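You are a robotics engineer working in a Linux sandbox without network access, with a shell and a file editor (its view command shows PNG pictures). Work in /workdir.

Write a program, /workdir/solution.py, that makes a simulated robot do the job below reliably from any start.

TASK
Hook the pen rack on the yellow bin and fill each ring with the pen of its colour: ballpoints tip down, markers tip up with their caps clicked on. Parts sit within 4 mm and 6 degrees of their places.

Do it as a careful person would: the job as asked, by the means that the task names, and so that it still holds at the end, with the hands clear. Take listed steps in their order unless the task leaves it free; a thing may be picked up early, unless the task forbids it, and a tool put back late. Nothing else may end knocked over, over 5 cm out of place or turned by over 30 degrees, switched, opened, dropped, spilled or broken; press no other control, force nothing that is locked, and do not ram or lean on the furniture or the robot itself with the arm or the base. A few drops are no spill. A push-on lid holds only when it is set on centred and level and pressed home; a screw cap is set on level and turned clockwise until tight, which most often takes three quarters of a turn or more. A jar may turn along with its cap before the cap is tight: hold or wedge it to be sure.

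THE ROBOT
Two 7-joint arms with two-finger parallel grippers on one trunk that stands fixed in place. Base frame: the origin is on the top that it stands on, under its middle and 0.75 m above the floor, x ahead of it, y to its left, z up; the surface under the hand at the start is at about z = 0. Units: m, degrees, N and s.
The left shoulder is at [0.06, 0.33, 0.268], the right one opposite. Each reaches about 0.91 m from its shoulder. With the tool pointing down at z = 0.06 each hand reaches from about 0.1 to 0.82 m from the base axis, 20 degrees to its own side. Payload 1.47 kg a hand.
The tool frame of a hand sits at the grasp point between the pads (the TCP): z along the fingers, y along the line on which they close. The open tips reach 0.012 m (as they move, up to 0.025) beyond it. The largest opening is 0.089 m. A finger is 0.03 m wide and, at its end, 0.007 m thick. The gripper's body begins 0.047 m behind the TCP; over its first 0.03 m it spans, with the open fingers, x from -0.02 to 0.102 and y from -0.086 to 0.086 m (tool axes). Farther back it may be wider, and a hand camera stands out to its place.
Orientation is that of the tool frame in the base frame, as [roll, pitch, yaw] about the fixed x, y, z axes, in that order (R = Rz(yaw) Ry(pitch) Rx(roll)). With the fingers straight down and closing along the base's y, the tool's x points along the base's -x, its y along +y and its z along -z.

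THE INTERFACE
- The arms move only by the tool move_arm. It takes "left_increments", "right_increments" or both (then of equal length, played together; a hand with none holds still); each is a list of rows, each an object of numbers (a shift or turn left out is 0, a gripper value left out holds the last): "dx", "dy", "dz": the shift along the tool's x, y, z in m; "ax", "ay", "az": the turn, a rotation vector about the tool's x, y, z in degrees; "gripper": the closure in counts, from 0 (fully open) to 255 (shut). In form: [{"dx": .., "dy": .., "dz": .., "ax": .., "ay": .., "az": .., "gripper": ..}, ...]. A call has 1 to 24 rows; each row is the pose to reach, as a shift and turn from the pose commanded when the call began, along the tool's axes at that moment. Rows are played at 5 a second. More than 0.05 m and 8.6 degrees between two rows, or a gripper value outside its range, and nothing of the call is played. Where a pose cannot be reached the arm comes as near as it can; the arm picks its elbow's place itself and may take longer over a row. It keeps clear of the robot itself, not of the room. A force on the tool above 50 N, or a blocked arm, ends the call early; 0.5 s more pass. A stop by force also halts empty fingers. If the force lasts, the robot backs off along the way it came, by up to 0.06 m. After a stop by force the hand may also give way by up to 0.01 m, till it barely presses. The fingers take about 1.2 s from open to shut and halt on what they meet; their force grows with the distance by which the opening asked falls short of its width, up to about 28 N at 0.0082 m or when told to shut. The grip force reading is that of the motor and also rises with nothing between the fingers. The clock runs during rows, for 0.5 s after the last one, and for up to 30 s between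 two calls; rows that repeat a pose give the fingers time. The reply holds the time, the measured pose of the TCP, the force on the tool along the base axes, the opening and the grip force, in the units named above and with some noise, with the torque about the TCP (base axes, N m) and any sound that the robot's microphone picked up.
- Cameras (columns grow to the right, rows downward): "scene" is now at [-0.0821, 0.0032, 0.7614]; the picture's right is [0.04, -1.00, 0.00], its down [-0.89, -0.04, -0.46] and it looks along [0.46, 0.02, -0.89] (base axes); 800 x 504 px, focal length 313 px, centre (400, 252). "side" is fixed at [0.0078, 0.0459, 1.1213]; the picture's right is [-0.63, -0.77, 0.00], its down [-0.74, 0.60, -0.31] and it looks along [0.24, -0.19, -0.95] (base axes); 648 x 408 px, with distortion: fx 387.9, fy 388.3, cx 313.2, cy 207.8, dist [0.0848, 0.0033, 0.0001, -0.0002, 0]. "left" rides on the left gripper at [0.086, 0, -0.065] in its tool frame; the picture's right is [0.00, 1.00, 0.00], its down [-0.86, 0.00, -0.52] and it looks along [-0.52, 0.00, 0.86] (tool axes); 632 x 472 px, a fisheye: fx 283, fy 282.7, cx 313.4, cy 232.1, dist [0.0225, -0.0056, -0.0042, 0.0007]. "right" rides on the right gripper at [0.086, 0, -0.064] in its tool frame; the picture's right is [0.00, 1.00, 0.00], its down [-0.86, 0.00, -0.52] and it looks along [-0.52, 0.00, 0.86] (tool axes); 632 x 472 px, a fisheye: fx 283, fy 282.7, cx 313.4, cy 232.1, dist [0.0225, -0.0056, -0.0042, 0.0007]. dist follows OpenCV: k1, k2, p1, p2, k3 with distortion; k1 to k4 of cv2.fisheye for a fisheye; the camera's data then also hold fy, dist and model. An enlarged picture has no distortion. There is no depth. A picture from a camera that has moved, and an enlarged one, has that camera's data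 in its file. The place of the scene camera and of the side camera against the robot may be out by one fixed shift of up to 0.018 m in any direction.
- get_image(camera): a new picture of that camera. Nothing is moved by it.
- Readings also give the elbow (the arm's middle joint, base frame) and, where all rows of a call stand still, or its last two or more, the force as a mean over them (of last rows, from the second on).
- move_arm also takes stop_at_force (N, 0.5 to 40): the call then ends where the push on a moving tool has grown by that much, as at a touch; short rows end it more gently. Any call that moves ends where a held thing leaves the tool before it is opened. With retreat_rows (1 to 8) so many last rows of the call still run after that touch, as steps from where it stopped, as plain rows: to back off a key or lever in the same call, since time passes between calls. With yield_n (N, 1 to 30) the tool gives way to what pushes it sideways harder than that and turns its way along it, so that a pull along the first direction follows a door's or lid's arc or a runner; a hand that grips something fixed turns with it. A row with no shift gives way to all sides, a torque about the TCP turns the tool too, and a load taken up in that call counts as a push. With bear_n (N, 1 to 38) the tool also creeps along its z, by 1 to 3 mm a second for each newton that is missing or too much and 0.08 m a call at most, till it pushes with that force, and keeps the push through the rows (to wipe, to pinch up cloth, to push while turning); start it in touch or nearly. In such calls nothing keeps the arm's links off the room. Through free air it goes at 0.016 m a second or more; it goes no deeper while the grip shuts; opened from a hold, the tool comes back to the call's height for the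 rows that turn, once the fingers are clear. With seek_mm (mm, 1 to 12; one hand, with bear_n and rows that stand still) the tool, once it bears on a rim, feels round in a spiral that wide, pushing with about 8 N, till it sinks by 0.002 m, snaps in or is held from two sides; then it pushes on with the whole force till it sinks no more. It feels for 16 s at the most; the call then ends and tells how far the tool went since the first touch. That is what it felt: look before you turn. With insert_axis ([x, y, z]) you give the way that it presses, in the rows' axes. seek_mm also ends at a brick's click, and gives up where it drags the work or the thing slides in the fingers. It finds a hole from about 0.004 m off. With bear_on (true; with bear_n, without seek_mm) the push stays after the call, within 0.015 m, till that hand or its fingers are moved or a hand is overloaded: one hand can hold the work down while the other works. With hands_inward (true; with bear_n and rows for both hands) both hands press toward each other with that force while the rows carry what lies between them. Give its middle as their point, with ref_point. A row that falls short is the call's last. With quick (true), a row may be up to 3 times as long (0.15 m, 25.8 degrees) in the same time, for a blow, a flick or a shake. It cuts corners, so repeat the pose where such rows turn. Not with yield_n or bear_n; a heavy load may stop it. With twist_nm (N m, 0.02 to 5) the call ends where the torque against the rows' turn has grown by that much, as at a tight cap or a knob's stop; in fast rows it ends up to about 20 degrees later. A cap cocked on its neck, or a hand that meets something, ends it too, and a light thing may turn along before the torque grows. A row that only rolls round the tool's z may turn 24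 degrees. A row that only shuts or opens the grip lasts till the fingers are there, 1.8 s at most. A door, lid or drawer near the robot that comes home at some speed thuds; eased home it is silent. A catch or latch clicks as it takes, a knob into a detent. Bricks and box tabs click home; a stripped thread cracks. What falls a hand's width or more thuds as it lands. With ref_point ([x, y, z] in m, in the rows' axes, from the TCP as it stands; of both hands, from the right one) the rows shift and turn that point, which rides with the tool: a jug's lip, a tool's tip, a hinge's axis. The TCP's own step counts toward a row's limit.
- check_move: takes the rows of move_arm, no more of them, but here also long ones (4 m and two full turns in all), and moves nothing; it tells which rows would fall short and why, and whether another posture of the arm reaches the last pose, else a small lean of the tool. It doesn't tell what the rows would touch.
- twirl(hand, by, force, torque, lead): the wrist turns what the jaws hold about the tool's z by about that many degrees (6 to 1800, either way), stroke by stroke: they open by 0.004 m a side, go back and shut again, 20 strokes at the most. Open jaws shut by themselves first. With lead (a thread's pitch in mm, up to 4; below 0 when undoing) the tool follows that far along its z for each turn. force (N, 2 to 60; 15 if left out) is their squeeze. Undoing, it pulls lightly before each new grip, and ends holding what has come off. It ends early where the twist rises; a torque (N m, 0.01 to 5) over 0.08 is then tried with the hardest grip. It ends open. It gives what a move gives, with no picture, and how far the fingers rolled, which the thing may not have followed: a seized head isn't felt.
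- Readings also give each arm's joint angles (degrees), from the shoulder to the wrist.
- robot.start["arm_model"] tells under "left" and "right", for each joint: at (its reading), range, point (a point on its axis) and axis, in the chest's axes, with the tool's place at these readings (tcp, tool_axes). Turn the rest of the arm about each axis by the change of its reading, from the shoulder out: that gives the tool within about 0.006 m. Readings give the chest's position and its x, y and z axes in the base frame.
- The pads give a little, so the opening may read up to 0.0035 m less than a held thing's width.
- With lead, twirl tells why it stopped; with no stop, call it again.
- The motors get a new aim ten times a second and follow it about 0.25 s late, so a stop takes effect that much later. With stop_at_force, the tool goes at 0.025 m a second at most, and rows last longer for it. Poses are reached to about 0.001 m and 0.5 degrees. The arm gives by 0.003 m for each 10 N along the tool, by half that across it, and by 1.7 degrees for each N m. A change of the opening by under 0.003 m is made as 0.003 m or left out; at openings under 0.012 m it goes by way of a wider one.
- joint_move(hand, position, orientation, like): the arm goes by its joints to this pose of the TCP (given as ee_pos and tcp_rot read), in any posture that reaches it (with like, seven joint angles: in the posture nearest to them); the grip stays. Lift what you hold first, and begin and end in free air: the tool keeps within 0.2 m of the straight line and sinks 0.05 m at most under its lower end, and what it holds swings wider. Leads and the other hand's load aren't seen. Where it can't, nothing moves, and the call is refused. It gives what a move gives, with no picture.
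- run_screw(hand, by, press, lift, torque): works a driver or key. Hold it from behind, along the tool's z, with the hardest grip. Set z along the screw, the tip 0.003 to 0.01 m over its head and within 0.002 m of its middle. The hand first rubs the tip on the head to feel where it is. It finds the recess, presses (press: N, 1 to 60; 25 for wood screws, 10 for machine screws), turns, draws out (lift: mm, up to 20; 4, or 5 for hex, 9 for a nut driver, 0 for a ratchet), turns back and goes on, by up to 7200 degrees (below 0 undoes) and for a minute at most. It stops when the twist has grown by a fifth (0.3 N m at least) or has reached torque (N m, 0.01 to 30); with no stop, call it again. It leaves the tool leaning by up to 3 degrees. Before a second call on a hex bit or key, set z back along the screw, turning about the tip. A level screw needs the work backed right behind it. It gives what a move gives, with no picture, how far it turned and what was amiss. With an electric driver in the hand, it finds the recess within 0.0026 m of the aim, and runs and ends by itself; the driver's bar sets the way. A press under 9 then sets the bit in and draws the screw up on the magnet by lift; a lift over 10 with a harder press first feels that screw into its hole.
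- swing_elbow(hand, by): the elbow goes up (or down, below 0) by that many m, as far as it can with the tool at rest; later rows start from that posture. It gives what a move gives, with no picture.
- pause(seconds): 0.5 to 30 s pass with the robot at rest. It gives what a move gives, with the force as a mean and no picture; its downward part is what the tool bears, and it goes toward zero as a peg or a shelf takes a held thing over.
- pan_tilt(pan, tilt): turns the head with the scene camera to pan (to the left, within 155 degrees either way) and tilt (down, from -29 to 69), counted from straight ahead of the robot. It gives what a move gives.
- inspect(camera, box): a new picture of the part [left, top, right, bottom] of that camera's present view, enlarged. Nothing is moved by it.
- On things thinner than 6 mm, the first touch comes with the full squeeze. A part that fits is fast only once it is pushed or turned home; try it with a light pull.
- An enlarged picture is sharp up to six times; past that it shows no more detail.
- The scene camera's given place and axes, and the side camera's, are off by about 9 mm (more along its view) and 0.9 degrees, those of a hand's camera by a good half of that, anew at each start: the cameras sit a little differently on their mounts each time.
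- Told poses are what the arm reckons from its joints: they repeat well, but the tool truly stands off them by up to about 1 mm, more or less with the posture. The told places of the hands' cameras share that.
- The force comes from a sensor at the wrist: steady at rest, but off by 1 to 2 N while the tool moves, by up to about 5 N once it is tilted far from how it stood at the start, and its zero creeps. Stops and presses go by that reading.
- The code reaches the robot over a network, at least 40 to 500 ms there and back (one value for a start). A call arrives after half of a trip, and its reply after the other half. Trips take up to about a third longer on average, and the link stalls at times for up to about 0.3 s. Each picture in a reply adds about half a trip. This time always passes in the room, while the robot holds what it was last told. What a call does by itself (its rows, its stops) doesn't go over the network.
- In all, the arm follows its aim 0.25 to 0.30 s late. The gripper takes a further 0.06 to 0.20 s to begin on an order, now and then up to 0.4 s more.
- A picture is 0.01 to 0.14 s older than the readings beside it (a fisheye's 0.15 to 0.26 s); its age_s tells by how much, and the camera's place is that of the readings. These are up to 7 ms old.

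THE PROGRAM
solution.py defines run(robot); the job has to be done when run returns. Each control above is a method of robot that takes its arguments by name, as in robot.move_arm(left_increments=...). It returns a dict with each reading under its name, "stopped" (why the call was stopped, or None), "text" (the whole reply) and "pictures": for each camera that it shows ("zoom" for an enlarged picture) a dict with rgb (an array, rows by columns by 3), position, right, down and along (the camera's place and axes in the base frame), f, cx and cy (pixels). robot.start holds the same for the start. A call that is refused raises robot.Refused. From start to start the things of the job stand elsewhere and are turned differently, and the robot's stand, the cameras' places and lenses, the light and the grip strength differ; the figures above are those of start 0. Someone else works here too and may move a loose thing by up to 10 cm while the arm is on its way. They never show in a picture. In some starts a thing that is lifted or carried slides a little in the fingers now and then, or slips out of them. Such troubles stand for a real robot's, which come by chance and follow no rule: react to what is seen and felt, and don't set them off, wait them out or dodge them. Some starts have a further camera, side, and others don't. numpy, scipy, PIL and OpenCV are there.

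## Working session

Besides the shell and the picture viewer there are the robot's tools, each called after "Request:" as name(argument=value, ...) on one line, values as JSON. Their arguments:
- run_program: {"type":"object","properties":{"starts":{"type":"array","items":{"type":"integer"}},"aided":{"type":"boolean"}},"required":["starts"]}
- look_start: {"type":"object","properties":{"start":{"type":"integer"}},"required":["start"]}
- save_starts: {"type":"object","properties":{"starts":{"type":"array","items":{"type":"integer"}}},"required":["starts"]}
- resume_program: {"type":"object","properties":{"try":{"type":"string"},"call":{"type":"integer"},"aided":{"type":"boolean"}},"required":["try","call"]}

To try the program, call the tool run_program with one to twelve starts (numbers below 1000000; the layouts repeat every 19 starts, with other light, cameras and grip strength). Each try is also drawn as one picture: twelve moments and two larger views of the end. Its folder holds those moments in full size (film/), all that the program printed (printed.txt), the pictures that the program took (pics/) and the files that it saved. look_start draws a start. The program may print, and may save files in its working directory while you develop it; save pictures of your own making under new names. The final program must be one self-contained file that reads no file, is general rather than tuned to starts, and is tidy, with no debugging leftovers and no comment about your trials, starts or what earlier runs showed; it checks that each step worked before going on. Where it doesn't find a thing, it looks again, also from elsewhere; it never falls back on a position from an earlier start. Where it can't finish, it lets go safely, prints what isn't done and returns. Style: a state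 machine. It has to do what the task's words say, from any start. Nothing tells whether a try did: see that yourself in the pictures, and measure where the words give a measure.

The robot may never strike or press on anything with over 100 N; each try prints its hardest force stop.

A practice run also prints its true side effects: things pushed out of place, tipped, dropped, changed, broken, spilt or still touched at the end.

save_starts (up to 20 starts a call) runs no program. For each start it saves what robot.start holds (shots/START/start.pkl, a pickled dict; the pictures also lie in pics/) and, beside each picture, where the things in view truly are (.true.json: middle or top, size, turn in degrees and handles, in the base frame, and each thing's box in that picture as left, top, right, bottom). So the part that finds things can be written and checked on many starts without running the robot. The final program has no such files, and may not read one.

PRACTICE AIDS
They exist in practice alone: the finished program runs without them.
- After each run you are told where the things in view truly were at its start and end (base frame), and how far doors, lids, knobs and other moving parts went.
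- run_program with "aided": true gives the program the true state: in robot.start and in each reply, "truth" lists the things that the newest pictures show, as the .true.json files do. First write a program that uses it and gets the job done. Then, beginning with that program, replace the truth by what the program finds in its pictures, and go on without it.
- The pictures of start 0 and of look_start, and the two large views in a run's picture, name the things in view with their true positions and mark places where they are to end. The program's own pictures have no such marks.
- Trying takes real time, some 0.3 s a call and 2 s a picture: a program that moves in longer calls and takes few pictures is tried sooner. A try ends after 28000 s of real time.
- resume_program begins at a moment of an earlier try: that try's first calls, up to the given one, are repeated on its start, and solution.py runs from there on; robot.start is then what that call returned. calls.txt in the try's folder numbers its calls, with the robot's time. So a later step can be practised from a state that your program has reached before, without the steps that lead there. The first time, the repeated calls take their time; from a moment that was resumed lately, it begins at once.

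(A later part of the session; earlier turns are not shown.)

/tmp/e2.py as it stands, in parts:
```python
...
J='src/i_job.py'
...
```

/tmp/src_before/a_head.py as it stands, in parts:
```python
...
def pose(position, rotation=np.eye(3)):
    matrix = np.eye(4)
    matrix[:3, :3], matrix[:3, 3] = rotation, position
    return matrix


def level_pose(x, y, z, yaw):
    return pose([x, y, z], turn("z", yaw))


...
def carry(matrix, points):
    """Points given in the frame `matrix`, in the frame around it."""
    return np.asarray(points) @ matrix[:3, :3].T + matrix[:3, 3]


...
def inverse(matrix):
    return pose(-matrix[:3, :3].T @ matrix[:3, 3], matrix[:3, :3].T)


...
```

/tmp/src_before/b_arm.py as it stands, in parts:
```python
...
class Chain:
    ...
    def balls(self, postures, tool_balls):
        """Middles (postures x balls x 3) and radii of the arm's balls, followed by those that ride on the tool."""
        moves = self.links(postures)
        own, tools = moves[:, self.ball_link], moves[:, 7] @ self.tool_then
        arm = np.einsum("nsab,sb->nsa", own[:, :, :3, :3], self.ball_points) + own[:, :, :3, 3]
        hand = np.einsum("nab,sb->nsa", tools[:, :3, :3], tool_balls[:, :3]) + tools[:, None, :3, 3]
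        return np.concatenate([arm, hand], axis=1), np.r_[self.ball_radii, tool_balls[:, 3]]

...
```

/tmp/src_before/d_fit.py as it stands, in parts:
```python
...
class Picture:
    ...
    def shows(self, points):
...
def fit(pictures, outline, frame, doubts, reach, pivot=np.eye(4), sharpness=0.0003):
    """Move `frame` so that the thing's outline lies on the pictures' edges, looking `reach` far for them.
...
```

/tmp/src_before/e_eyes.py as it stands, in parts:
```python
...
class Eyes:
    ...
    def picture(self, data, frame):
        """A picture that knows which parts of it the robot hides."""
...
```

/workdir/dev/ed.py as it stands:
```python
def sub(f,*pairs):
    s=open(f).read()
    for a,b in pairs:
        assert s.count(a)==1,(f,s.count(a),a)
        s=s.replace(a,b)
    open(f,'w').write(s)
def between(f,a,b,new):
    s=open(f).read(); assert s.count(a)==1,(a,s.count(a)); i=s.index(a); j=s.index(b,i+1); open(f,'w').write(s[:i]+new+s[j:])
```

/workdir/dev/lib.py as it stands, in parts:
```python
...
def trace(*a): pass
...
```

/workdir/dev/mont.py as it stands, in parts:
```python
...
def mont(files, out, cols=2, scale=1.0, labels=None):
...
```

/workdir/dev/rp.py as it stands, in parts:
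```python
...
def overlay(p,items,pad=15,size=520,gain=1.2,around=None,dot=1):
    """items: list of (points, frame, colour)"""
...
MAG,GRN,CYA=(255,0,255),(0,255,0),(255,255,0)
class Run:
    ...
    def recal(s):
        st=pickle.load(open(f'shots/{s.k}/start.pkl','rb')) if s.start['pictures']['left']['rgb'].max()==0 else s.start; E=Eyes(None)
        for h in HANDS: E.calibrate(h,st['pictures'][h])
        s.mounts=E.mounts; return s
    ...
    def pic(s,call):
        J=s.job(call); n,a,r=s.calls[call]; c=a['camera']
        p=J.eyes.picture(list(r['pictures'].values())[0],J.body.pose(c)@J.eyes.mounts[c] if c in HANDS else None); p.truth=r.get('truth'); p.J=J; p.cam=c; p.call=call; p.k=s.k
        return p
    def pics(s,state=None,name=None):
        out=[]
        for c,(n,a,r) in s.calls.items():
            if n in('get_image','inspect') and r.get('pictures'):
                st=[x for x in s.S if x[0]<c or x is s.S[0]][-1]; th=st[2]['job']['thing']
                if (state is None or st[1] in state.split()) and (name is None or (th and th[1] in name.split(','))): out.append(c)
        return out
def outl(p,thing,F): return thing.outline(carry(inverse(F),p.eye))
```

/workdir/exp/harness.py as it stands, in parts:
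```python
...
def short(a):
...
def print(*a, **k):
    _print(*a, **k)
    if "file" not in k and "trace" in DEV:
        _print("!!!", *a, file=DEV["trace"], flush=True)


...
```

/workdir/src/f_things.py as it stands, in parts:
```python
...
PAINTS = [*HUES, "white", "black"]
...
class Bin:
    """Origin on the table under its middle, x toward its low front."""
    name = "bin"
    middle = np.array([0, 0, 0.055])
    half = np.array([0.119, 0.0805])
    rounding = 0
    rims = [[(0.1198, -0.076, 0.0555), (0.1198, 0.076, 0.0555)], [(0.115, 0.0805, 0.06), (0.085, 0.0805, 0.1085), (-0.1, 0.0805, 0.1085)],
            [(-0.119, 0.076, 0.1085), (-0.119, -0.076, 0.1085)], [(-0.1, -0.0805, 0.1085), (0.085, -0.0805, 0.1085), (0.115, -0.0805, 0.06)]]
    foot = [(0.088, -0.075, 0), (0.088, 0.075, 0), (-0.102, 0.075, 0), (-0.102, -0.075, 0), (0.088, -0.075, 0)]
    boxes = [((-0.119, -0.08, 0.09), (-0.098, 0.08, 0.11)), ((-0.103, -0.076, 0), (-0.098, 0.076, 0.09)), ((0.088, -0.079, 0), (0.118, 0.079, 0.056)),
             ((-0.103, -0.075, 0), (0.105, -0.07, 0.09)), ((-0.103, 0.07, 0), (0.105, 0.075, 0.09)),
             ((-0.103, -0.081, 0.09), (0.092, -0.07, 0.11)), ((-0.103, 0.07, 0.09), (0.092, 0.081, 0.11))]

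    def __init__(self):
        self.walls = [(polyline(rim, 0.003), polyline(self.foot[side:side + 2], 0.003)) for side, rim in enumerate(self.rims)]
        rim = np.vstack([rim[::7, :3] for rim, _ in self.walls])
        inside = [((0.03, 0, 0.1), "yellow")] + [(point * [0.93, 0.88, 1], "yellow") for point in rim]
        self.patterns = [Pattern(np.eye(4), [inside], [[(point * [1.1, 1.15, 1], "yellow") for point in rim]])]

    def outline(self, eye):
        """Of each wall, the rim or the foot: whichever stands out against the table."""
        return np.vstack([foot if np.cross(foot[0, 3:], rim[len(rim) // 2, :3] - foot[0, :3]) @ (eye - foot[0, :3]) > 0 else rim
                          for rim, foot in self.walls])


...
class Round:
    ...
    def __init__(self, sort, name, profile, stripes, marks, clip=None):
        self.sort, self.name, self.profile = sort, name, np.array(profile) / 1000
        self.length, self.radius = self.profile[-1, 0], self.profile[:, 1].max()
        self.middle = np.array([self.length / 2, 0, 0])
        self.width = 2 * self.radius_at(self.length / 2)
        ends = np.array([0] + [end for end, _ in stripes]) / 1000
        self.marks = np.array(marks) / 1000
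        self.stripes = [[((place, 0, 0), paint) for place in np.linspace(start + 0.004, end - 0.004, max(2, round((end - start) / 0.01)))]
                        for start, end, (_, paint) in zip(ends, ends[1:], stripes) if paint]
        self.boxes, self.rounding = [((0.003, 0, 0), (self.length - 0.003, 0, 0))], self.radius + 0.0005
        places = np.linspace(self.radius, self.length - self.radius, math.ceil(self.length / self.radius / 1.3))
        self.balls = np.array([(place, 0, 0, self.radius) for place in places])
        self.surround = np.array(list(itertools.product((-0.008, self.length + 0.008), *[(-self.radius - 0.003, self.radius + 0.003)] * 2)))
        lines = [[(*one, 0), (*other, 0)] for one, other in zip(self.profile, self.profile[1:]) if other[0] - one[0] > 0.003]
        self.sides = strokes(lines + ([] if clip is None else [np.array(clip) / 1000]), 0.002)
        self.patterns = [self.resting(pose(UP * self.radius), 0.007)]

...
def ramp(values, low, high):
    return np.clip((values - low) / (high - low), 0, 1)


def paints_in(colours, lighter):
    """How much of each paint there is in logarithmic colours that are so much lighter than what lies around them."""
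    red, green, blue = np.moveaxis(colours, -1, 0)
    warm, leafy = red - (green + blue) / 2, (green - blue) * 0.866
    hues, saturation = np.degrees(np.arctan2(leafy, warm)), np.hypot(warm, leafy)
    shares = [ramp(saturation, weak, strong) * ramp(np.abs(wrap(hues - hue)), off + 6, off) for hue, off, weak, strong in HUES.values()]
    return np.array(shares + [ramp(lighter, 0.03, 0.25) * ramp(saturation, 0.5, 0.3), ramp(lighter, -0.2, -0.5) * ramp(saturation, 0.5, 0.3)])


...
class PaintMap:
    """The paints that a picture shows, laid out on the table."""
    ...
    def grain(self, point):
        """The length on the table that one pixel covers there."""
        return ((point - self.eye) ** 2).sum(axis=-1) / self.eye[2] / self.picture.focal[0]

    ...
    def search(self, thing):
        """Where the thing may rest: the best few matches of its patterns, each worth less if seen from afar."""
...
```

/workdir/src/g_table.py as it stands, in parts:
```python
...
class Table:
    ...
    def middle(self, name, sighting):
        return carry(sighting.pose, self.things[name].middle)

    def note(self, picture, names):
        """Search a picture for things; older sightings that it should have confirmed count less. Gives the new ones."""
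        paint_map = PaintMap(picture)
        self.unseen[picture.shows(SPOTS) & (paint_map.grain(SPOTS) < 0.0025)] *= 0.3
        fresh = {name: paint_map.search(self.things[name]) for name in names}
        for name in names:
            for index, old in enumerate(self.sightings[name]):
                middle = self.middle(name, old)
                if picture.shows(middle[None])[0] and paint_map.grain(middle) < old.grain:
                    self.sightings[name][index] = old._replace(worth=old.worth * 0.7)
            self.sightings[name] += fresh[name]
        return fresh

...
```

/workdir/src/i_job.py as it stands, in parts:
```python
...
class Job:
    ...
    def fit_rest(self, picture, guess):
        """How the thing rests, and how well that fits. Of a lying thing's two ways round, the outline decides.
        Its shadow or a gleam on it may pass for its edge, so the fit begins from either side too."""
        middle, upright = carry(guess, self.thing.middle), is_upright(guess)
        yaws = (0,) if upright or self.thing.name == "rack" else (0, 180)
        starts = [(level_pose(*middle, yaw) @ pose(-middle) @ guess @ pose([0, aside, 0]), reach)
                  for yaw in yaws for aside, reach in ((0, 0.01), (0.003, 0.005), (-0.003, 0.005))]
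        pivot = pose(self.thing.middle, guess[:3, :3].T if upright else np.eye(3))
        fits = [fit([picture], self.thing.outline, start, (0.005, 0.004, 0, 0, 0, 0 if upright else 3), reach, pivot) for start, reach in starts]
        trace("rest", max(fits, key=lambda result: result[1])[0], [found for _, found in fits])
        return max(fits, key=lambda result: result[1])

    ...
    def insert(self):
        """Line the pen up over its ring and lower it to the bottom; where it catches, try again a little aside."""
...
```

```bash
cd /workdir; cat dev/tr.sh; W=200 dev/tr.sh 033_start201 84 118 | grep -v "swing\|route"; for x in "033_start207 180 196" "033_start198 52 68" "033_start198 282 291" "033_start204 174 188" "033_start204 343 352"; do echo "== $x"; W=200 dev/tr.sh $x | grep -v "swing\|route"; done
```

```text
#!/bin/bash
grep -v " swing " runs/$1*/trace.txt | sed -e 's/: the force on the tool changed by.*//' -e 's/  */ /g' -e 's/(worth=[^)]*)//' | cut -c1-${W:-170} | awk -v a=${2:-0} -v b=${3:-99999} '{n=($1=="---")?$2:($1=="!!!"?n:$1)} n>=a&&n<=b'
 84 rack <[381.6 -29.1 114. ] rv[ 0. 0. -89.4] yaw-89.4> 0.9049 0.8706
 84 check <[-1.5 0.2 0.4] rv[-0. 2. 0.4] yaw0.4> 0.9587
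--- 84 t=172 real=206 choose black right
--- 84 t=172 real=206 find teal right
 84 look at [ 0.5 -0.4 0. ]
--- 89 t=182 real=219 find teal right
 89 look at [ 0.75 -0.1 0. ]
--- 89 t=182 real=219 find teal right
 89 look at [ 0.4 -0.2 0. ]
--- 92 t=188 real=228 find teal right
 92 look at [0.65 0.2 0. ]
--- 103 t=211 real=253 find teal left
 103 look at [-0.05 0. 0. ]
--- 103 t=211 real=253 find teal left
 103 look at [0.75 0.05 0. ]
--- 103 t=211 real=253 find teal left
--- 103 t=211 real=253 approach teal left
 103 sighting <[187.5 302.9 8.8] rv[ -0. -0. -116.] yaw-116.0> 0.4390 (np.float64(2.968509268307355), 'right', 22)
--- 115 t=241 real=282 examine teal right
== 033_start207 180 196
 180 rack <[ 499.4 -247.3 114. ] rv[ 0. 0. -44.2] yaw-44.2> 0.8264 0.8789
 180 check <[ 0.4 -0.2 0.4] rv[ 0. -0.4 0.3] yaw0.3> 0.9213
--- 180 t=301 real=394 choose orange right
--- 180 t=301 real=394 find purple right
--- 180 t=301 real=394 approach purple right
 180 sighting <[ 600.7 -550.1 8.5] rv[ -0. -0. -140.] yaw-140.0> 0.8127 (np.float64(0.9957476599357281), 'right', 0)
--- 184 t=307 real=400 examine purple right
 188 rest <[ 492.8 -653. 8.5] rv[ 0. 0. 47.4] yaw47.4> [0.3631 0.3743 0.3799 0.3464 0.3631 0.3911]
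 188 match [0.7304] 0.2889
--- 188 t=311 real=408 find purple right
--- 188 t=311 real=408 approach purple right
 188 sighting <[ 536.2 -599.3 8.5] rv[ 0. 0. 40.] yaw40.0> 0.8151 (np.float64(1.1853173997325577), 'right', 0)
--- 189 t=317 real=414 examine purple right
 193 rest <[ 536.5 -605.7 8.5] rv[ 0. 0. 43.7] yaw43.7> [0.8045 0.8156 0.8156 0.3966 0.4078 0.3575]
 193 match [0.9429] -0.1356
 193 grip (kind=0 opening=0.0310 cost=0.0000) <[81. 0. 17.1] rv[180. 0. 0.] yaw0.0>
--- 193 t=321 real=422 grasp purple right
 196 stopped stopped in row 6 (right hand)
 196 touch 0.0004
== 033_start198 52 68
 52 bin <[382.1 317. 0. ] rv[ 0. 0. -90.] yaw-90.0> 0.9384
 52 check <[ 0. -0.2 -1.2] rv[-0.1 -0.1 0.7] yaw0.7> 0.8854
--- 52 t=87 real=112 choose rack left
--- 52 t=87 real=112 find black left
--- 52 t=87 real=112 approach black left
 52 sighting <[210.7 569.7 8.8] rv[ 0. 0. -68.] yaw-68.0> 0.9546 (np.float64(3.5742610677940103), 'left', 0)
--- 54 t=91 real=116 examine black left
 58 rest <[209. 564.8 8.8] rv[ 0. 0. -63.8] yaw-63.8> [0.7865 0.7809 0.7865 0.6236 0.6292 0.6236]
 58 match [0.9980] -0.1065
--- 58 t=95 real=124 find black left
--- 58 t=95 real=124 approach black left
 58 sighting <[209. 564.8 8.8] rv[ 0. 0. -63.8] yaw-63.8> 1.0000 (np.float64(3.278692756017607), 'left', 0)
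--- 62 t=102 real=130 examine black left
 66 rest <[209.3 564.3 8.8] rv[ 0. 0. -63.8] yaw-63.8> [0.8034 0.8034 0.7921 0.6404 0.6404 0.6404]
 66 match [0.9995] -0.1234
 66 grip (kind=0 opening=0.0310 cost=0.7000) <[81. -3.2 20.1] rv[-171. -0. -0.] yaw0.0>
--- 66 t=106 real=138 grasp black left
== 033_start198 282 291
 282 rack <[379.7 373.7 114. ] rv[ 0. 0. -89.5] yaw-89.5> 0.8981 0.9300
 282 check <[3.1 0.7 0.4] rv[ 0. 0.1 -0.6] yaw-0.6> 0.7651
--- 282 t=410 real=574 choose red left
--- 282 t=410 real=574 find white left
--- 282 t=410 real=574 approach white left
 282 sighting <[174.4 238.2 5.2] rv[ 0. 0. 76.] yaw76.0> 0.9595 (np.float64(18.421352408136144), 'left', 'relay')
--- 287 t=419 real=583 examine white left
 291 rest <[172.2 238.5 5.2] rv[ 0. 0. 74.7] yaw74.7> [0.8756 0.8806 0.8756 0.6766 0.6667 0.6766]
 291 match [1.0000] -0.3106
--- 291 t=422 real=590 find white left
--- 291 t=422 real=590 approach white left
 291 sighting <[172.2 238.5 5.2] rv[ 0. 0. 74.7] yaw74.7> 1.0000 (np.float64(15.749169406638599), 'left', 'pinch')
--- 291 t=422 real=591 put_off white left
--- 291 t=422 real=591 choose white left
--- 291 t=422 real=591 find blue left
--- 291 t=422 real=591 approach blue left
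 291 sighting <[464.2 645.8 5.2] rv[ 0. 0. 156.] yaw156.0> 0.6806 (np.float64(1.4154563196348717), 'left', 9)
== 033_start204 174 188
 174 rack <[377.8 -28.2 114. ] rv[ 0. 0. -89.4] yaw-89.4> 0.8248 0.9091
 174 check <[-0. 0.3 0.1] rv[ 0. -0.3 0.3] yaw0.3> 0.9297
--- 174 t=331 real=417 choose orange left
--- 174 t=331 real=417 find purple left
--- 174 t=331 real=417 approach purple left
 174 sighting <[ 180.2 -290.3 8.5] rv[ 0. 0. -16.] yaw-16.0> 0.7757 (np.float64(2.233269686270318), 'right', 22)
--- 183 t=350 real=435 examine purple right
 187 rest <[ 287.9 -314.2 8.5] rv[ 0. 0. 166.6] yaw166.6> [0.4525 0.5698 0.4637 0.6145 0.6034 0.6145]
 187 match [0.9910] 0.0655
--- 187 t=355 real=444 find purple right
--- 187 t=355 real=444 approach purple right
 187 sighting <[ 158. -282.4 8.5] rv[ 0. 0. -12.] yaw-12.0> 0.9779 (np.float64(1.718949941735627), 'right', 22)
--- 188 t=358 real=447 examine purple right
== 033_start204 343 352
 343 rack <[379.5 -26.4 114. ] rv[ 0. 0. -89.5] yaw-89.5> 0.8549 0.9424
 343 check <[ 2.2 -0.7 0.9] rv[-0. 0.5 2. ] yaw2.0> 0.7047
--- 343 t=628 real=815 choose white right
--- 343 t=628 real=815 find blue right
 343 look at [ 0.75 -0.05 0. ]
--- 343 t=628 real=815 find blue right
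--- 343 t=628 real=815 approach blue right
 343 sighting <[540.4 278.8 5.2] rv[ -0. -0. -172.] yaw-172.0> 0.6453 (np.float64(1.5411476485493434), 'right', 16)
--- 347 t=637 real=823 examine blue right
 351 rest <[537.4 279. 5.2] rv[ -0. -0. -171.7] yaw-171.7> [0.6256 0.6301 0.6210 0.5160 0.5068 0.5023]
 351 match [0.8047] -0.0601
 351 grip (kind=16 opening=0.0235 cost=0.6000) <[73.7 0. 23.4] rv[178.2 0. -25.1] yaw0.0>
--- 351 t=641 real=830 grasp blue right
```

```bash
cd /workdir; cat dev/ins.py; timeout 300 python3 dev/ins.py 033_start201 033_start207 033_start198 033_start204
```

```text
"""true hold of pens (dithered truth) against the believed one, and the true miss over the ring"""
import sys; sys.path.insert(0,'dev')
from rp import *
def true_rack(r):
    t=[t for t in r.get('truth') or [] if t['name']=='pen rack']
    return t and level_pose(*t[0]['centre'][:2],0.114,t[0]['yaw'])@pose([0.0095,0,0])
def inserts(R):
    for i,s in enumerate(R.S):
        if s[1]=='insert' and R.S[i+1][1]=='let_go':
            c0=[x[0] for x in R.S[:i] if x[1]=='lift'][-1]
            yield c0,s[0],R.S[i+1][0]
def true_mid(R,J,calls):
    """the pen's middle in the tool's frame"""
    out=[]
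    for c in calls:
        n,a,r=R.calls[c]
        if 'left_ee_pos' not in r or not r.get('truth'): continue
        T=pose(r[J.hand+'_ee_pos'],turn('xyz',r[J.hand+'_tcp_rot']))
        P=[carry(inverse(T),t['centre']) for t in r['truth'] if t['name'] in('ballpoint pen','chart marker','permanent marker')]
        P=[p for p in P if np.linalg.norm(p-carry(J.held,J.thing.middle))<0.02]
        if P: out.append(P[0])
    return np.array(out)
if __name__=='__main__':
  for name in sys.argv[1:]:
    R=Run(name)
    for c0,c1,c2 in inserts(R):
        J=R.job(c2,after=True)
        down=[c for c in range(c1,c2+1) if 'stop_at_force' in R.calls[c][1]][0]
        M=true_mid(R,J,range(c1,down)); m=carry(inverse(J.held),M.mean(0))
        Tr=true_rack(R.calls[down-1][2]); T=R.reading(down-1); T=pose(T[J.hand+'_ee_pos'],turn('xyz',T[J.hand+'_tcp_rot']))@J.held
        e=T[:3,:3].T@(carry(Tr,Rack.holes[J.thing.name])-J.hole())
        print(R.name,down,J.thing.name.ljust(7),J.hand[0],'true mid in believed frame',np.round(m*1000,1),'true hole - believed',np.round(e[1:]*1000,1),'miss',np.round((m-e)[1:]*1000,1),'CAUGHT' if down<c2 else '')
033_start201 78 black   r true mid in believed frame [68.2 -0.3  1.8] true hole - believed [-0.1  1.9] miss [-0.3 -0.1] 
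033_start201 138 teal    r true mid in believed frame [68.6  0.4 -0.5] true hole - believed [ 0.7 -0.7] miss [-0.3  0.2] 
033_start201 170 orange  r true mid in believed frame [68.6  0.6 -0.6] true hole - believed [ 0.7 -0.1] miss [-0.1 -0.5] 
033_start201 204 purple  r true mid in believed frame [68.   0.9 -0.1] true hole - believed [ 0.9 -0.2] miss [-0.   0.1] 
033_start201 293 red     r true mid in believed frame [63.8 -1.5 -2.6] true hole - believed [-0.4 -0.3] miss [-1.1 -2.3] CAUGHT
033_start201 329 white   r true mid in believed frame [64.2 -1.1 -1.1] true hole - believed [ 0.2 -0.6] miss [-1.3 -0.4] 
033_start201 364 blue    r true mid in believed frame [64.1 -1.5 -1.5] true hole - believed [-0.1 -0.4] miss [-1.3 -1.1] 
033_start201 433 clear   r true mid in believed frame [65.  -1.1 -0.8] true hole - believed [1.  0.1] miss [-2.1 -0.9] 
033_start207 77 black   r true mid in believed frame [66.3  0.3  0.8] true hole - believed [1.6 0.4] miss [-1.3  0.4] 
033_start207 135 teal    l true mid in believed frame [68.7  0.3  0.1] true hole - believed [0.1 0.5] miss [ 0.3 -0.4] 
033_start207 174 orange  r true mid in believed frame [68.2  0.2  0.3] true hole - believed [-0.   1.3] miss [ 0.2 -1. ] 
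033_start207 216 purple  r true mid in believed frame [68.1 -0.1  0.5] true hole - believed [0.1 2.2] miss [-0.2 -1.8] 
033_start207 305 red     r true mid in believed frame [63.5 -1.2 -1.4] true hole - believed [0.7 0.4] miss [-1.8 -1.7] CAUGHT
033_start207 353 white   r true mid in believed frame [63.1 -1.5 -0.7] true hole - believed [0.4 0.1] miss [-1.9 -0.8] 
033_start207 389 blue    r true mid in believed frame [62.6 -1.4 -1.4] true hole - believed [0.6 0. ] miss [-2.  -1.4] 
033_start207 441 clear   r true mid in believed frame [63.3 -1.4 -0.7] true hole - believed [0.5 0.5] miss [-1.8 -1.2] CAUGHT
033_start198 90 black   l true mid in believed frame [67.9 -0.1  1. ] true hole - believed [-0.5  1.5] miss [ 0.4 -0.4] 
033_start198 123 teal    l true mid in believed frame [67.8  0.5  0.1] true hole - believed [0.5 2.3] miss [-0.1 -2.2] 
033_start198 155 orange  l true mid in believed frame [68.6  0.3  0.5] true hole - believed [-0.5 -0. ] miss [0.9 0.5] 
033_start198 185 purple  l true mid in believed frame [68.1  0.1  0.1] true hole - believed [-0.2 -0.6] miss [0.2 0.7] 
033_start198 272 red     l true mid in believed frame [63.3 -1.4 -1.7] true hole - believed [-0.1  0.9] miss [-1.4 -2.6] CAUGHT
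033_start198 320 blue    l true mid in believed frame [63.5 -1.3 -0.7] true hole - believed [-0.5  0. ] miss [-0.8 -0.7] CAUGHT
033_start198 380 white   r true mid in believed frame [64.  -1.5 -0.5] true hole - believed [-1.4 -0.1] miss [-0.1 -0.4] 
033_start198 445 clear   l true mid in believed frame [63.  -1.2 -0.8] true hole - believed [0.2 0.4] miss [-1.5 -1.2] 
033_start204 96 black   l true mid in believed frame [68.   0.4  1.1] true hole - believed [0.2 1.3] miss [ 0.2 -0.2] CAUGHT
033_start204 135 teal    l true mid in believed frame [68.2  0.4  0.5] true hole - believed [1.9 0.8] miss [-1.4 -0.3] 
033_start204 168 orange  l true mid in believed frame [68.1  0.5  0.7] true hole - believed [0.9 1.6] miss [-0.4 -0.9] 
033_start204 210 purple  r true mid in believed frame [68.2  0.1  0.6] true hole - believed [0.8 0.1] miss [-0.7  0.5] 
033_start204 297 red     r true mid in believed frame [62.9 -1.2 -1.9] true hole - believed [-0.5  0.3] miss [-0.7 -2.2] CAUGHT
033_start204 333 white   r true mid in believed frame [63.2 -1.5 -0.9] true hole - believed [ 0.1 -0.5] miss [-1.6 -0.5] CAUGHT
033_start204 371 blue    r true mid in believed frame [63.7 -1.1 -0.9] true hole - believed [-0.3 -0.7] miss [-0.8 -0.2] CAUGHT
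033_start204 448 clear   r true mid in believed frame [63.3 -1.5 -0.8] true hole - believed [ 0.  -0.4] miss [-1.5 -0.4] 
```

```bash
cd /workdir; W=200 dev/tr.sh 033_start204 188 194 | grep -v "swing\|route"; cat > /tmp/t1.py <<'EOF'
import sys,time; sys.path.insert(0,'dev')
from rp import *
R=Run('033_start204'); cs=[c for c in range(184,188) if R.calls[c][0] in('get_image','inspect')]; p,z=R.pic(cs[0]),R.pic(cs[1]); th=z.J.things['purple']
S=PaintMap(p).search(th)
for s in S: print(short(s))
F=level_pose(0.2879,-0.3142,0.0085,166.6)
ims=[overlay(p,[(outl(p,th,s.pose),s.pose,c) for s,c in zip(S,(MAG,GRN,CYA))][:2],size=500,gain=1.2,pad=60),overlay(z,[(outl(z,th,F),F,MAG)],size=500,gain=1.2,around=False)]
R=Run('033_start201'); th=z.J.things['teal']; T=level_pose(0.1875,0.3029,0.0088,-116)
for c in R.pics('survey sweep find')[:12]:
    p=R.pic(c); S=PaintMap(p).search(th); print(c,p.cam,p.shows(carry(T,th.balls[:,:3])).mean(),[(round(s.worth,2),round(s.match,2),np.round(carry(s.pose,th.middle)[:2],2)) for s in S[:2]])
    if p.shows(carry(T,th.balls[:,:3])).mean()>0.9 and len(ims)<6: ims.append(overlay(p,[(outl(p,th,T)[::6],T,MAG)],size=330,gain=1.0,pad=25))
mont(ims,'dev/m.png',3)
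EOF
timeout 200 python3 /tmp/t1.py
```

```text
--- 188 t=358 real=447 examine purple right
 192 rest <[ 169.7 -286.3 8.5] rv[ 0. 0. -13.4] yaw-13.4> [0.8436 0.4916 0.4916 0.4916 0.4804 0.4413]
 192 match [0.9547] -0.2036
 192 grip (kind=22 opening=0.0310 cost=0.6000) <[89.4 0. 20.9] rv[176.7 0. -34.3] yaw0.0>
--- 192 t=363 real=457 grasp purple right
(worth=0.9642 match=0.9772 grain=0.0014 pose=<[ 158.  -282.4    8.5] rv[  0.   0. -12.] yaw-12.0>)
(worth=0.3705 match=0.3980 grain=0.0021 pose=<[ 219.1 -293.1    8.5] rv[  0.   0. 180.] yaw180.0>)
9 scene 1.0 [(np.float64(0.81), np.float64(0.87), array([0.17, 0.26]))]
15 right 0.07692307692307693 []
18 right 1.0 [(np.float64(0.9), np.float64(0.97), array([0.16, 0.24]))]
21 right 0.6923076923076923 [(np.float64(0.38), np.float64(0.4), array([0.16, 0.24]))]
24 right 0.38461538461538464 []
28 right 0.3076923076923077 []
89 right 1.0 [(np.float64(0.36), np.float64(0.6), array([0.15, 0.23]))]
92 right 0.3076923076923077 []
103 left 0.07692307692307693 []
```

View /workdir/dev/m.png

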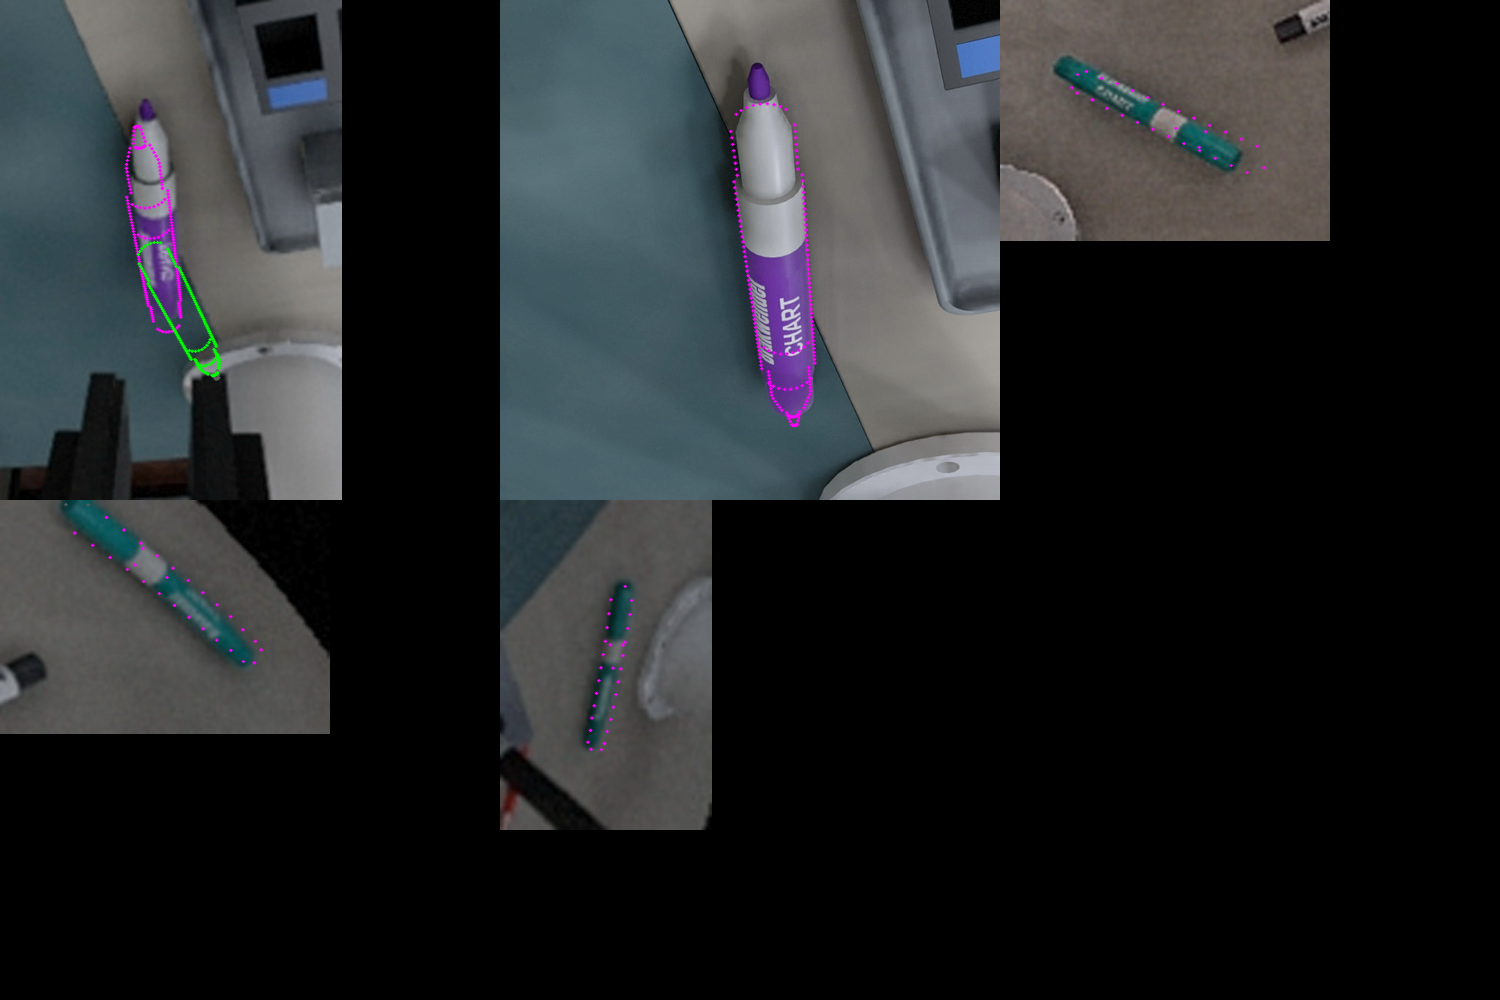

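```bash
cd /workdir; cat > /tmp/e3.py <<'EOF'
import sys; sys.path.insert(0,'dev')
from ed import *
J='src/i_job.py'
between(J,'''        starts = [(level_pose(*middle, yaw)''','''        trace("rest"''','''        pivot, spin = pose(self.thing.middle, guess[:3, :3].T if upright else np.eye(3)), 0 if upright else 3
        roughly = [fit([picture], self.thing.outline, level_pose(*middle, yaw) @ pose(-middle) @ guess, (0.008, 0.004, 0, 0, 0, spin), 0.016, pivot)[0]
                   for yaw in yaws]
        fits = [fit([picture], self.thing.outline, place @ pose([0, aside, 0]), (0.003, 0.003, 0, 0, 0, spin), 0.005, pivot)
                for place in roughly for aside in (0, 0.005, -0.005)]
''')
sub(J,("so the fit begins from either side too","so the fine fit begins from either side too"))
sub('src/g_table.py',('''                middle = self.middle(name, old)
                if picture.shows(middle[None])[0] and paint_map.grain(middle) < old.grain:''','''                if picture.shows(carry(old.pose, self.things[name].balls[:, :3])).all() and paint_map.grain(self.middle(name, old)) < old.grain:'''))
sub('src/f_things.py',('''    return np.array(shares + [ramp(lighter, 0.03, 0.25) * ramp(saturation, 0.5, 0.3), ramp(lighter, -0.2, -0.5) * ramp(saturation, 0.5, 0.3)])''',
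'''    grey = ramp(saturation, 0.5, 0.3)
    return np.array(shares + [ramp(lighter, 0.03, 0.25) * grey * (1 - shares[PAINTS.index("purple")]), ramp(lighter, -0.2, -0.5) * grey])'''))
EOF
python3 /tmp/e3.py; grep -n "class Bin" -A8 src/f_things.py | grep -c balls; cat > dev/exam.py <<'EOF'
"""replay examine pictures through fit_rest; prints the doubtful ones"""
import sys,time; sys.path.insert(0,'dev')
from rp import *
import lib
LOG=[]; lib.trace=lambda *a: LOG.append(a)
for name in sys.argv[1:]:
    R=Run(name).recal(); out=[]
    for i,(n,st,d) in enumerate(R.S[:-1]):
        if st not in('examine','peer'): continue
        cs=[c for c in range(n+1,R.S[i+1][0]+1) if c in R.calls and R.calls[c][0] in('get_image','inspect')]
        if len(cs)<2: continue
        p,z=R.pic(cs[0]),R.pic(cs[1]); J=p.J; th=J.thing=J.things[J.thing.name]; mid=J.table.middle(th.name,J.sighting)
        near=[s for s in PaintMap(p).search(th) if np.linalg.norm(J.table.middle(th.name,s)-mid)<0.04 and s.match>0.5]
        if not near: out.append(f"{n}:{th.name[:3]} none"); continue
        LOG.clear(); res=[J.fit_rest(z,s.pose) for s in near]; k=int(np.argmax([r[1] for r in res])); fs=LOG[k][2]; pl=res[k][0]
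        d=inverse(near[k].pose)@pl; m=carry(d,th.middle)-th.middle
        out.append(f"{n}:{th.name[:3]}{'C'*('cap' in th.name)}{'' if R.S[i+1][1]=='grasp' else '?'} m{near[k].match*100:.0f} f{max(fs[:3])*100:.0f}/{max(fs[3:],default=0)*100:.0f} x{m[0]*1000:.0f}")
    print(R.name,' | '.join(out),flush=True)
EOF
(timeout 560 python3 dev/exam.py 033_start204 033_start207 032_start8 030_start4 > /tmp/x1.txt 2>&1 &); timeout 560 python3 dev/exam.py 033_start201 033_start198 032_start9 027_start7 025_start1 > /tmp/x2.txt 2>&1; sleep 20; cat /tmp/x1.txt /tmp/x2.txt
```

```text
0
033_start204 30:rac m100 f98/0 x-0 | 65:bla m99 f79/62 x3 | 110:tea m97 f99/78 x4 | 144:ora m99 f87/44 x4 | 183:pur? m97 f96/62 x11 | 188:pur m96 f85/49 x10 | 218:oraC m100 f98/0 x0 | 246:purC m88 f60/65 x-8 | 274:red m96 f77/54 x0 | 310:whi m100 f80/58 x-2 | 347:blu m80 f63/50 x3 | 393:cle m90 f64/58 x2 | 417:cle m100 f76/50 x1
033_start207 30:rac m96 f98/0 x-1 | 55:bla m100 f87/68 x5 | 94:tea m87 f91/72 x-5 | 112:tea m99 f96/76 x4 | 151:ora m100 f88/49 x4 | 184:pur? m73 f38/41 x9 | 189:pur m92 f82/41 x3 | 226:oraC m100 f100/0 x0 | 255:purC m100 f100/0 x0 | 283:red m76 f78/49 x-2 | 330:whi m99 f83/63 x-2 | 364:blu m88 f68/57 x-1 | 403:cle m91 f63/51 x-0 | 418:cle m97 f79/47 x-1
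032_start8 28:rac m100 f98/0 x1 | 53:bla? m94 f89/53 x-1 | 70:tea m100 f89/71 x1 | 102:ora m100 f96/59 x7 | 134:pur m99 f88/53 x7 | 185:bla? m73 f46/44 x9 | 193:bla m89 f85/66 x-3 | 210:bla m100 f98/74 x5 | 251:oraC m100 f100/0 x0 | 280:purC m100 f100/0 x0 | 309:red m90 f74/44 x-0 | 349:blu m75 f70/43 x0 | 393:whi m98 f85/73 x-0 | 411:whi m100 f72/56 x3 | 474:cle m100 f74/51 x5
030_start4 19:rac m100 f97/0 x0 | 43:bla m99 f84/62 x5 | 79:tea m98 f89/70 x4 | 119:ora m95 f91/44 x1 | 160:pur? m58 f26/28 x-13 | 187:pur none | 203:pur? m58 f41/25 x23 | 208:pur m100 f91/52 x9 | 241:oraC m100 f100/0 x0 | 268:purC? m100 f100/92 x5 | 273:purC? m75 f33/59 x11 | 278:purC m100 f90/98 x3 | 293:purC? m100 f98/90 x1 | 298:purC? m83 f50/0 x0 | 303:purC? m83 f55/0 x0 | 308:purC m100 f93/78 x1 | 349:red m94 f79/54 x1 | 380:whi m97 f89/66 x-3 | 411:blu m93 f76/51 x1 | 442:cle m100 f77/53 x3
033_start201 30:rac m95 f97/0 x1 | 55:bla m97 f78/58 x2 | 115:tea m100 f92/71 x6 | 147:ora m100 f91/58 x5 | 180:pur m92 f88/46 x6 | 212:oraC m100 f100/0 x0 | 241:purC m100 f100/0 x0 | 269:red m94 f72/44 x-1 | 306:whi m95 f87/66 x-1 | 340:blu m87 f72/48 x1 | 383:cle m97 f64/55 x2 | 408:cle m97 f79/46 x2
033_start198 28:rac m98 f98/0 x1 | 54:bla? m100 f79/63 x5 | 62:bla m100 f79/64 x6 | 98:tea m100 f89/69 x4 | 133:ora m100 f95/55 x9 | 163:pur m95 f87/53 x7 | 193:oraC m100 f100/0 x0 | 221:purC m100 f97/0 x0 | 249:red m93 f69/41 x0 | 287:whi? m100 f88/67 x-5 | 296:blu m71 f77/46 x-3 | 340:whi m94 f89/67 x-1 | 357:whi m100 f70/56 x3 | 387:cle? m97 f71/46 x-2 | 419:cle m95 f79/49 x4
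032_start9 31:rac m97 f94/0 x-1 | 56:bla m89 f79/64 x6 | 98:tea m87 f92/76 x-7 | 119:tea m100 f89/70 x-0 | 152:ora m98 f93/44 x6 | 186:pur m79 f81/46 x7 | 221:oraC m100 f98/0 x0 | 249:purC m100 f98/0 x0 | 287:red m85 f73/47 x-0 | 323:whi m100 f87/67 x-1 | 364:blu m77 f71/53 x-1 | 391:blu m70 f65/39 x2 | 433:cle? m91 f63/54 x3 | 467:cle? m62 f32/31 x-5 | 487:cle? m65 f20/56 x-11 | 506:cle? m76 f33/38 x5 | 523:cle m88 f63/55 x-1 | 549:cle m99 f73/45 x1
027_start7 19:rac m97 f97/0 x-1 | 51:bla m99 f93/70 x5 | 97:tea m100 f92/72 x5 | 129:ora m100 f99/59 x8 | 159:pur m100 f87/50 x5 | 191:oraC m100 f100/0 x0 | 217:purC m100 f98/0 x0 | 243:red m67 f76/55 x0 | 274:whi m87 f87/63 x4 | 304:blu m94 f84/50 x2 | 338:cle m95 f64/53 x2 | 353:cle m99 f80/47 x4
025_start1 79:tea m100 f96/73 x4 | 113:ora m100 f83/44 x4 | 156:pur m96 f88/42 x7 | 188:oraC m100 f100/0 x0 | 246:purC m100 f100/0 x0 | 279:purC? m66 f40/57 x9 | 289:purC? m70 f62/62 x7 | 299:purC? m77 f58/42 x-2 | 310:red m98 f69/51 x-1 | 341:whi m95 f89/70 x-4 | 376:blu m86 f71/47 x0 | 399:blu m77 f74/45 x2 | 436:cle m74 f66/51 x3 | 455:cle m98 f75/43 x1
```

```bash
cd /workdir; cat > /tmp/e4.py <<'EOF'
import sys; sys.path.insert(0,'dev')
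from ed import *
J='src/i_job.py'
sub(J,('''yaws = (0,) if upright or self.thing.name == "rack" else (0, 180)''','''yaws = (0, 180) if self.thing.alike_ends and not upright else (0,)'''),
('''Of a lying thing's two ways round, the outline decides.''','''Where its paints look alike both ways round, the outline decides.'''))
sub('src/g_table.py',('self.things[name].balls[:, :3])).all()','np.vstack(self.things[name].boxes))).all()'))
sub('src/f_things.py',('''    rounding = 0
    width = 0.0075''','''    alike_ends = False
    rounding = 0
    width = 0.0075'''),('''        self.marks = np.array(marks) / 1000
''','''        self.marks, self.alike_ends = np.array(marks) / 1000, stripes[0][1] == stripes[-1][1]
'''))
EOF
python3 /tmp/e4.py; W=200 dev/tr.sh 033_start204 245 251 | grep -v "swing\|route"; cat > /tmp/t1.py <<'EOF'
import sys,time; sys.path.insert(0,'dev')
from rp import *
R=Run('033_start204'); cs=[c for c in range(247,251) if R.calls[c][0] in('get_image','inspect')]; p,z=R.pic(cs[0]),R.pic(cs[1]); J=p.J; th=J.thing=J.things['purple cap']
S=PaintMap(p).search(th); ims=[]
for s in S[:3]:
    F,f=J.fit_rest(z,s.pose); print(short(s),short(F),f); ims.append(overlay(z,[(outl(z,th,s.pose),s.pose,GRN),(outl(z,th,F),F,MAG)],size=380,gain=1.2,around=False))
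mont(ims,'dev/m.png',3)
EOF
timeout 200 python3 /tmp/t1.py
```

```text
 245 rack <[380.6 -27. 114. ] rv[ 0. 0. -89.1] yaw-89.1> 0.8923 0.9082
 245 check <[-0.2 -0.1 -0.3] rv[-0. -0.2 -0.3] yaw-0.3> 0.9833
--- 245 t=457 real=588 choose orange cap right
--- 245 t=457 real=588 find purple cap right
--- 245 t=457 real=588 approach purple cap right
 245 sighting <[ 504.5 -149.6 0. ] rv[ 0. -90. 0.] yaw0.0> 1.0359 (np.float64(0.5005783398233792), 'right', 0)
--- 246 t=464 real=596 examine purple cap right
 250 rest <[ 508.9 -148.9 0. ] rv[ 90.7 -52.4 90.7] yaw120.0> [1.0000 1.0000 1.0000]
 250 rest <[ 491.2 -141.5 8.8] rv[ 0. 0. -22.9] yaw-22.9> [0.6000 0.6000 0.6000 0.6500 0.6500 0.6500]
 250 match [1.0000 0.8928] -0.2000
 250 grip (kind=0 opening=0.0315 cost=0.0000) <[47. 0. 0.] rv[ 35.2 -84.9 -35.2] yaw-90.0>
--- 250 t=469 real=605 grasp purple cap right
(worth=1.0334 match=1.0000 grain=0.0008 pose=<[ 507.3 -147.8    0. ] rv[ 25.1 -87.4  25.1] yaw32.0>) <[ 508.9 -148.9    0. ] rv[ 25.1 -87.4  25.1] yaw32.0> 1.0
(worth=0.9116 match=0.8886 grain=0.0009 pose=<[ 483.5 -139.1    8.7] rv[  0.   0. -20.] yaw-20.0>) <[ 491.2 -141.5    8.7] rv[  0.    0.  -23.2] yaw-23.2> 0.65
(worth=0.4324 match=0.5000 grain=0.0029 pose=<[ 416.5 -522.9    0. ] rv[-104.1  -37.9 -104.1] yaw-140.0>) <[ 416.5 -522.9    0. ] rv[-104.1  -37.9 -104.1] yaw-140.0> 0.0
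```

View /workdir/dev/m.png

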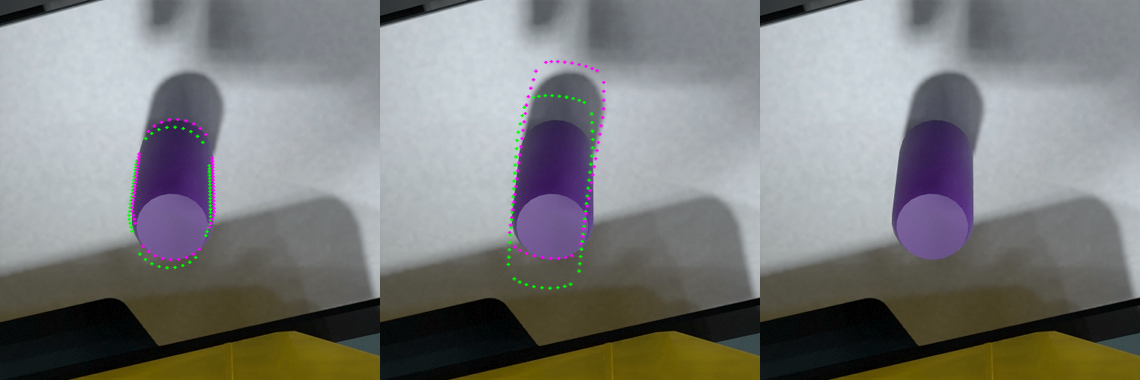

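```bash
cd /workdir; cat > /tmp/e5.py <<'EOF'
import sys; sys.path.insert(0,'dev')
from ed import *
J='src/i_job.py'
between(J,'''        roughly = [fit(''','''        trace("rest"''','''        starts = []
        for yaw in yaws:
            turned = level_pose(*middle, yaw) @ pose(-middle) @ guess
            rough, _ = fit([picture], self.thing.outline, turned, (0.008, 0.004, 0, 0, 0, spin), 0.016, pivot)
            starts += [turned] + [rough @ pose([0, aside, 0]) for aside in (0, 0.005, -0.005)]
        fits = [fit([picture], self.thing.outline, start, (0.003, 0.003, 0, 0, 0, spin), 0.005, pivot) for start in starts]
''')
EOF
python3 /tmp/e5.py; sed -i 's/fs\[:3\]/fs[:4]/; s/fs\[3:\]/fs[4:]/' dev/exam.py; sed -i "s/R=Run('033_start204')/R=Run('033_start204').recal()/; s/^for s in S\[:3\]:/import lib; lib.trace=lambda *a: print(a[2])\nfor s in S[:2]:/" /tmp/t1.py; timeout 100 python3 /tmp/t1.py; sed -n 1,40p dev/lean.py; timeout 200 python3 dev/lean.py 033_start207 033_start198
```

```text
[np.float64(0.6166666666666667), np.float64(0.6166666666666667), np.float64(0.6166666666666667), np.float64(0.6166666666666667)]
(worth=1.0355 match=1.0000 grain=0.0008 pose=<[ 517.3 -149.8    0. ] rv[ 15.7 -89.   15.7] yaw20.0>) <[ 519.5 -153.7    0. ] rv[ 15.7 -89.   15.7] yaw20.0> 0.6166666666666667
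[np.float64(0.6), np.float64(0.6), np.float64(0.6), np.float64(0.6), np.float64(0.65), np.float64(0.65), np.float64(0.65), np.float64(0.65)]
(worth=0.9071 match=0.8842 grain=0.0009 pose=<[ 522.7 -153.7    8.8] rv[  0.   0. 160.] yaw160.0>) <[ 491.2 -141.5    8.8] rv[  0.    0.  -23.1] yaw-23.1> 0.65
import sys; sys.path.insert(0,'dev')
from ins import *
for name in sys.argv[1:]:
    R=Run(name)
    for c0,c1,c2 in inserts(R):
        J=R.job(c2,after=True)
        if J.thing.sort!='ballpoint': continue
        line=f"{J.thing.name} az {J.azimuth:.0f} let_go {c2}:"; last=None; F=standing((0,0,0),J.azimuth)[:3,:3]
        for c in range(c2-4,max(R.calls)+1):
            n,a,r=R.calls[c]
            ax=[t for t in r.get('truth') or [] if t['name']==J.thing.name+' pen button']
            if not ax: continue
            v=np.degrees(F.T@ax[0]['axis'])[1:]; v=-v if ax[0]['axis'][2]<0 else v
            if last is None or np.abs(v-last).max()>0.6: line+=f" {c}:{np.round(v,1)}"+(f"F{np.round(F.T@r[J.hand+'_contact_force'],1)}" if c<=c2+1 and 'left_ee_pos' in r else ''); last=v
        print(line.replace('  ',' ').replace('  ',' '))
red az -119 let_go 320: 316:[-0.3 0.5]F[0.5 0.1 0.3] 322:[-2. -1.1]
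white az -74 let_go 353: 349:[-0.7 -0.4]F[0.8 0.3 0.6] 355:[-1.7 0.5] 441:[-1.3 1.6] 446:[-0.6 2. ]
blue az -74 let_go 389: 385:[-0.2 -0.6]F[1.1 0.2 0.3] 391:[-1. -1.5] 392:[-1. 5.]
clear az -74 let_go 444: 440:[-0. 0.]F[1.6 0.5 0.3] 446:[-2. -0.6] 447:[-2.4 1.9]
red az -74 let_go 275: 271:[-0. 0.]F[0.1 0.9 1. ] 277:[-0.6 -2.2] 407:[-2.4 -2.3]
blue az -90 let_go 323: 319:[-0. 0.]F[-0.1 0.7 1. ] 325:[-1.7 0. ] 326:[-1.7 1.7] 380:[-2.9 0. ]
white az -90 let_go 380: 376:[-0. 0.]F[-1.8 1. 0.9] 382:[-1.7 -0.6] 407:[-1.7 -1.7] 408:[-2.9 -1.1]
clear az 252 let_go 445: 441:[-0.4 -0.7]F[-0. 0.5 1.1] 447:[-1.6 -0.5]
```

```bash
cd /workdir; for r in 033_start201 033_start207 033_start198 033_start204; do awk '$1=="---"{st=$5; th=$6} $2=="hold"&&st=="insert"{printf "%s %s\n", th, $0}' runs/$r/trace.txt | sed -e 's/  */ /g' -e 's/yaw[^>]*>//' ; done | sort -s -k1,1 | cut -c1-90 | grep -v "^teal\|^orange\|^purple"
```

```text
black 70 hold <[-1.3 0.1 0.9] rv[-0. -0.3 0.1]  [0.8294 0.8284 0.8452]
black 69 hold <[-1.2 0.2 1.7] rv[-0.1 -0.3 -0.5]  [0.7939 0.7771 0.7771]
black 82 hold <[-1.1 0.2 0.9] rv[ 0. -0.3 -0.1]  [0.8382 0.8430 0.8430]
black 88 hold <[-0.9 0.1 1.1] rv[ 0. -0.2 -0.2]  [0.8780 0.8659 0.8720]
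blue 356 hold <[ 0.4 0.1 -0.7] rv[ 0. -0. 0.1]  [0.7431 0.7176 0.7454]
blue 381 hold <[-0.5 0.1 0.8] rv[-0. 0.2 -0.3]  [0.7674 0.7674 0.6869]
blue 312 hold <[ 0.4 0.1 -0.5] rv[-0. 0.1 0. ]  [0.6827 0.6893 0.6860]
blue 363 hold <[-0.1 0.2 -0.2] rv[-0. -1.1 0. ]  [0.7214 0.7286 0.7411]
clear 425 hold <[-0.9 -0.1 1.2] rv[ 0. -0.6 -0.2]  [0.6301 0.6210 0.6256]
clear 433 hold <[0. 0.1 0.2] rv[ 0. -0.2 -0.3]  [0.7820 0.7925 0.7773]
clear 437 hold <[ 0. 0.1 -0.6] rv[-0. 0.7 -0.3]  [0.7225 0.7204 0.7238]
clear 440 hold <[ 0.7 0.1 -0. ] rv[ 0. -0.1 0. ]  [0.6749 0.6716 0.6800]
red 285 hold <[ 0.1 0.1 -1.9] rv[0. 0.2 0.1]  [0.5924 0.5972 0.5849]
red 297 hold <[ 0.3 0.1 -1.2] rv[-0.1 -0.2 -0.4]  [0.6635 0.6571 0.6000]
red 264 hold <[-0.1 0.1 -1.3] rv[-0. -0.2 0. ]  [0.6634 0.6408 0.6569]
red 289 hold <[0.8 0.2 0.1] rv[ 0. -1.1 0.1]  [0.6513 0.6480 0.6599]
white 321 hold <[ 0.7 0.2 -0. ] rv[-0. -0.2 0.2]  [0.8636 0.8636 0.8643]
white 345 hold <[ 0.6 0.1 -0.9] rv[-0.1 0.3 -0.2]  [0.8629 0.8737 0.8680]
white 372 hold <[ 0.7 0.2 -0.6] rv[-0. 0.1 0.1]  [0.8000 0.7944 0.7989]
white 325 hold <[2.1 0.1 0.6] rv[ 0.1 -1.3 0.2]  [0.8889 0.8778 0.8722]
```

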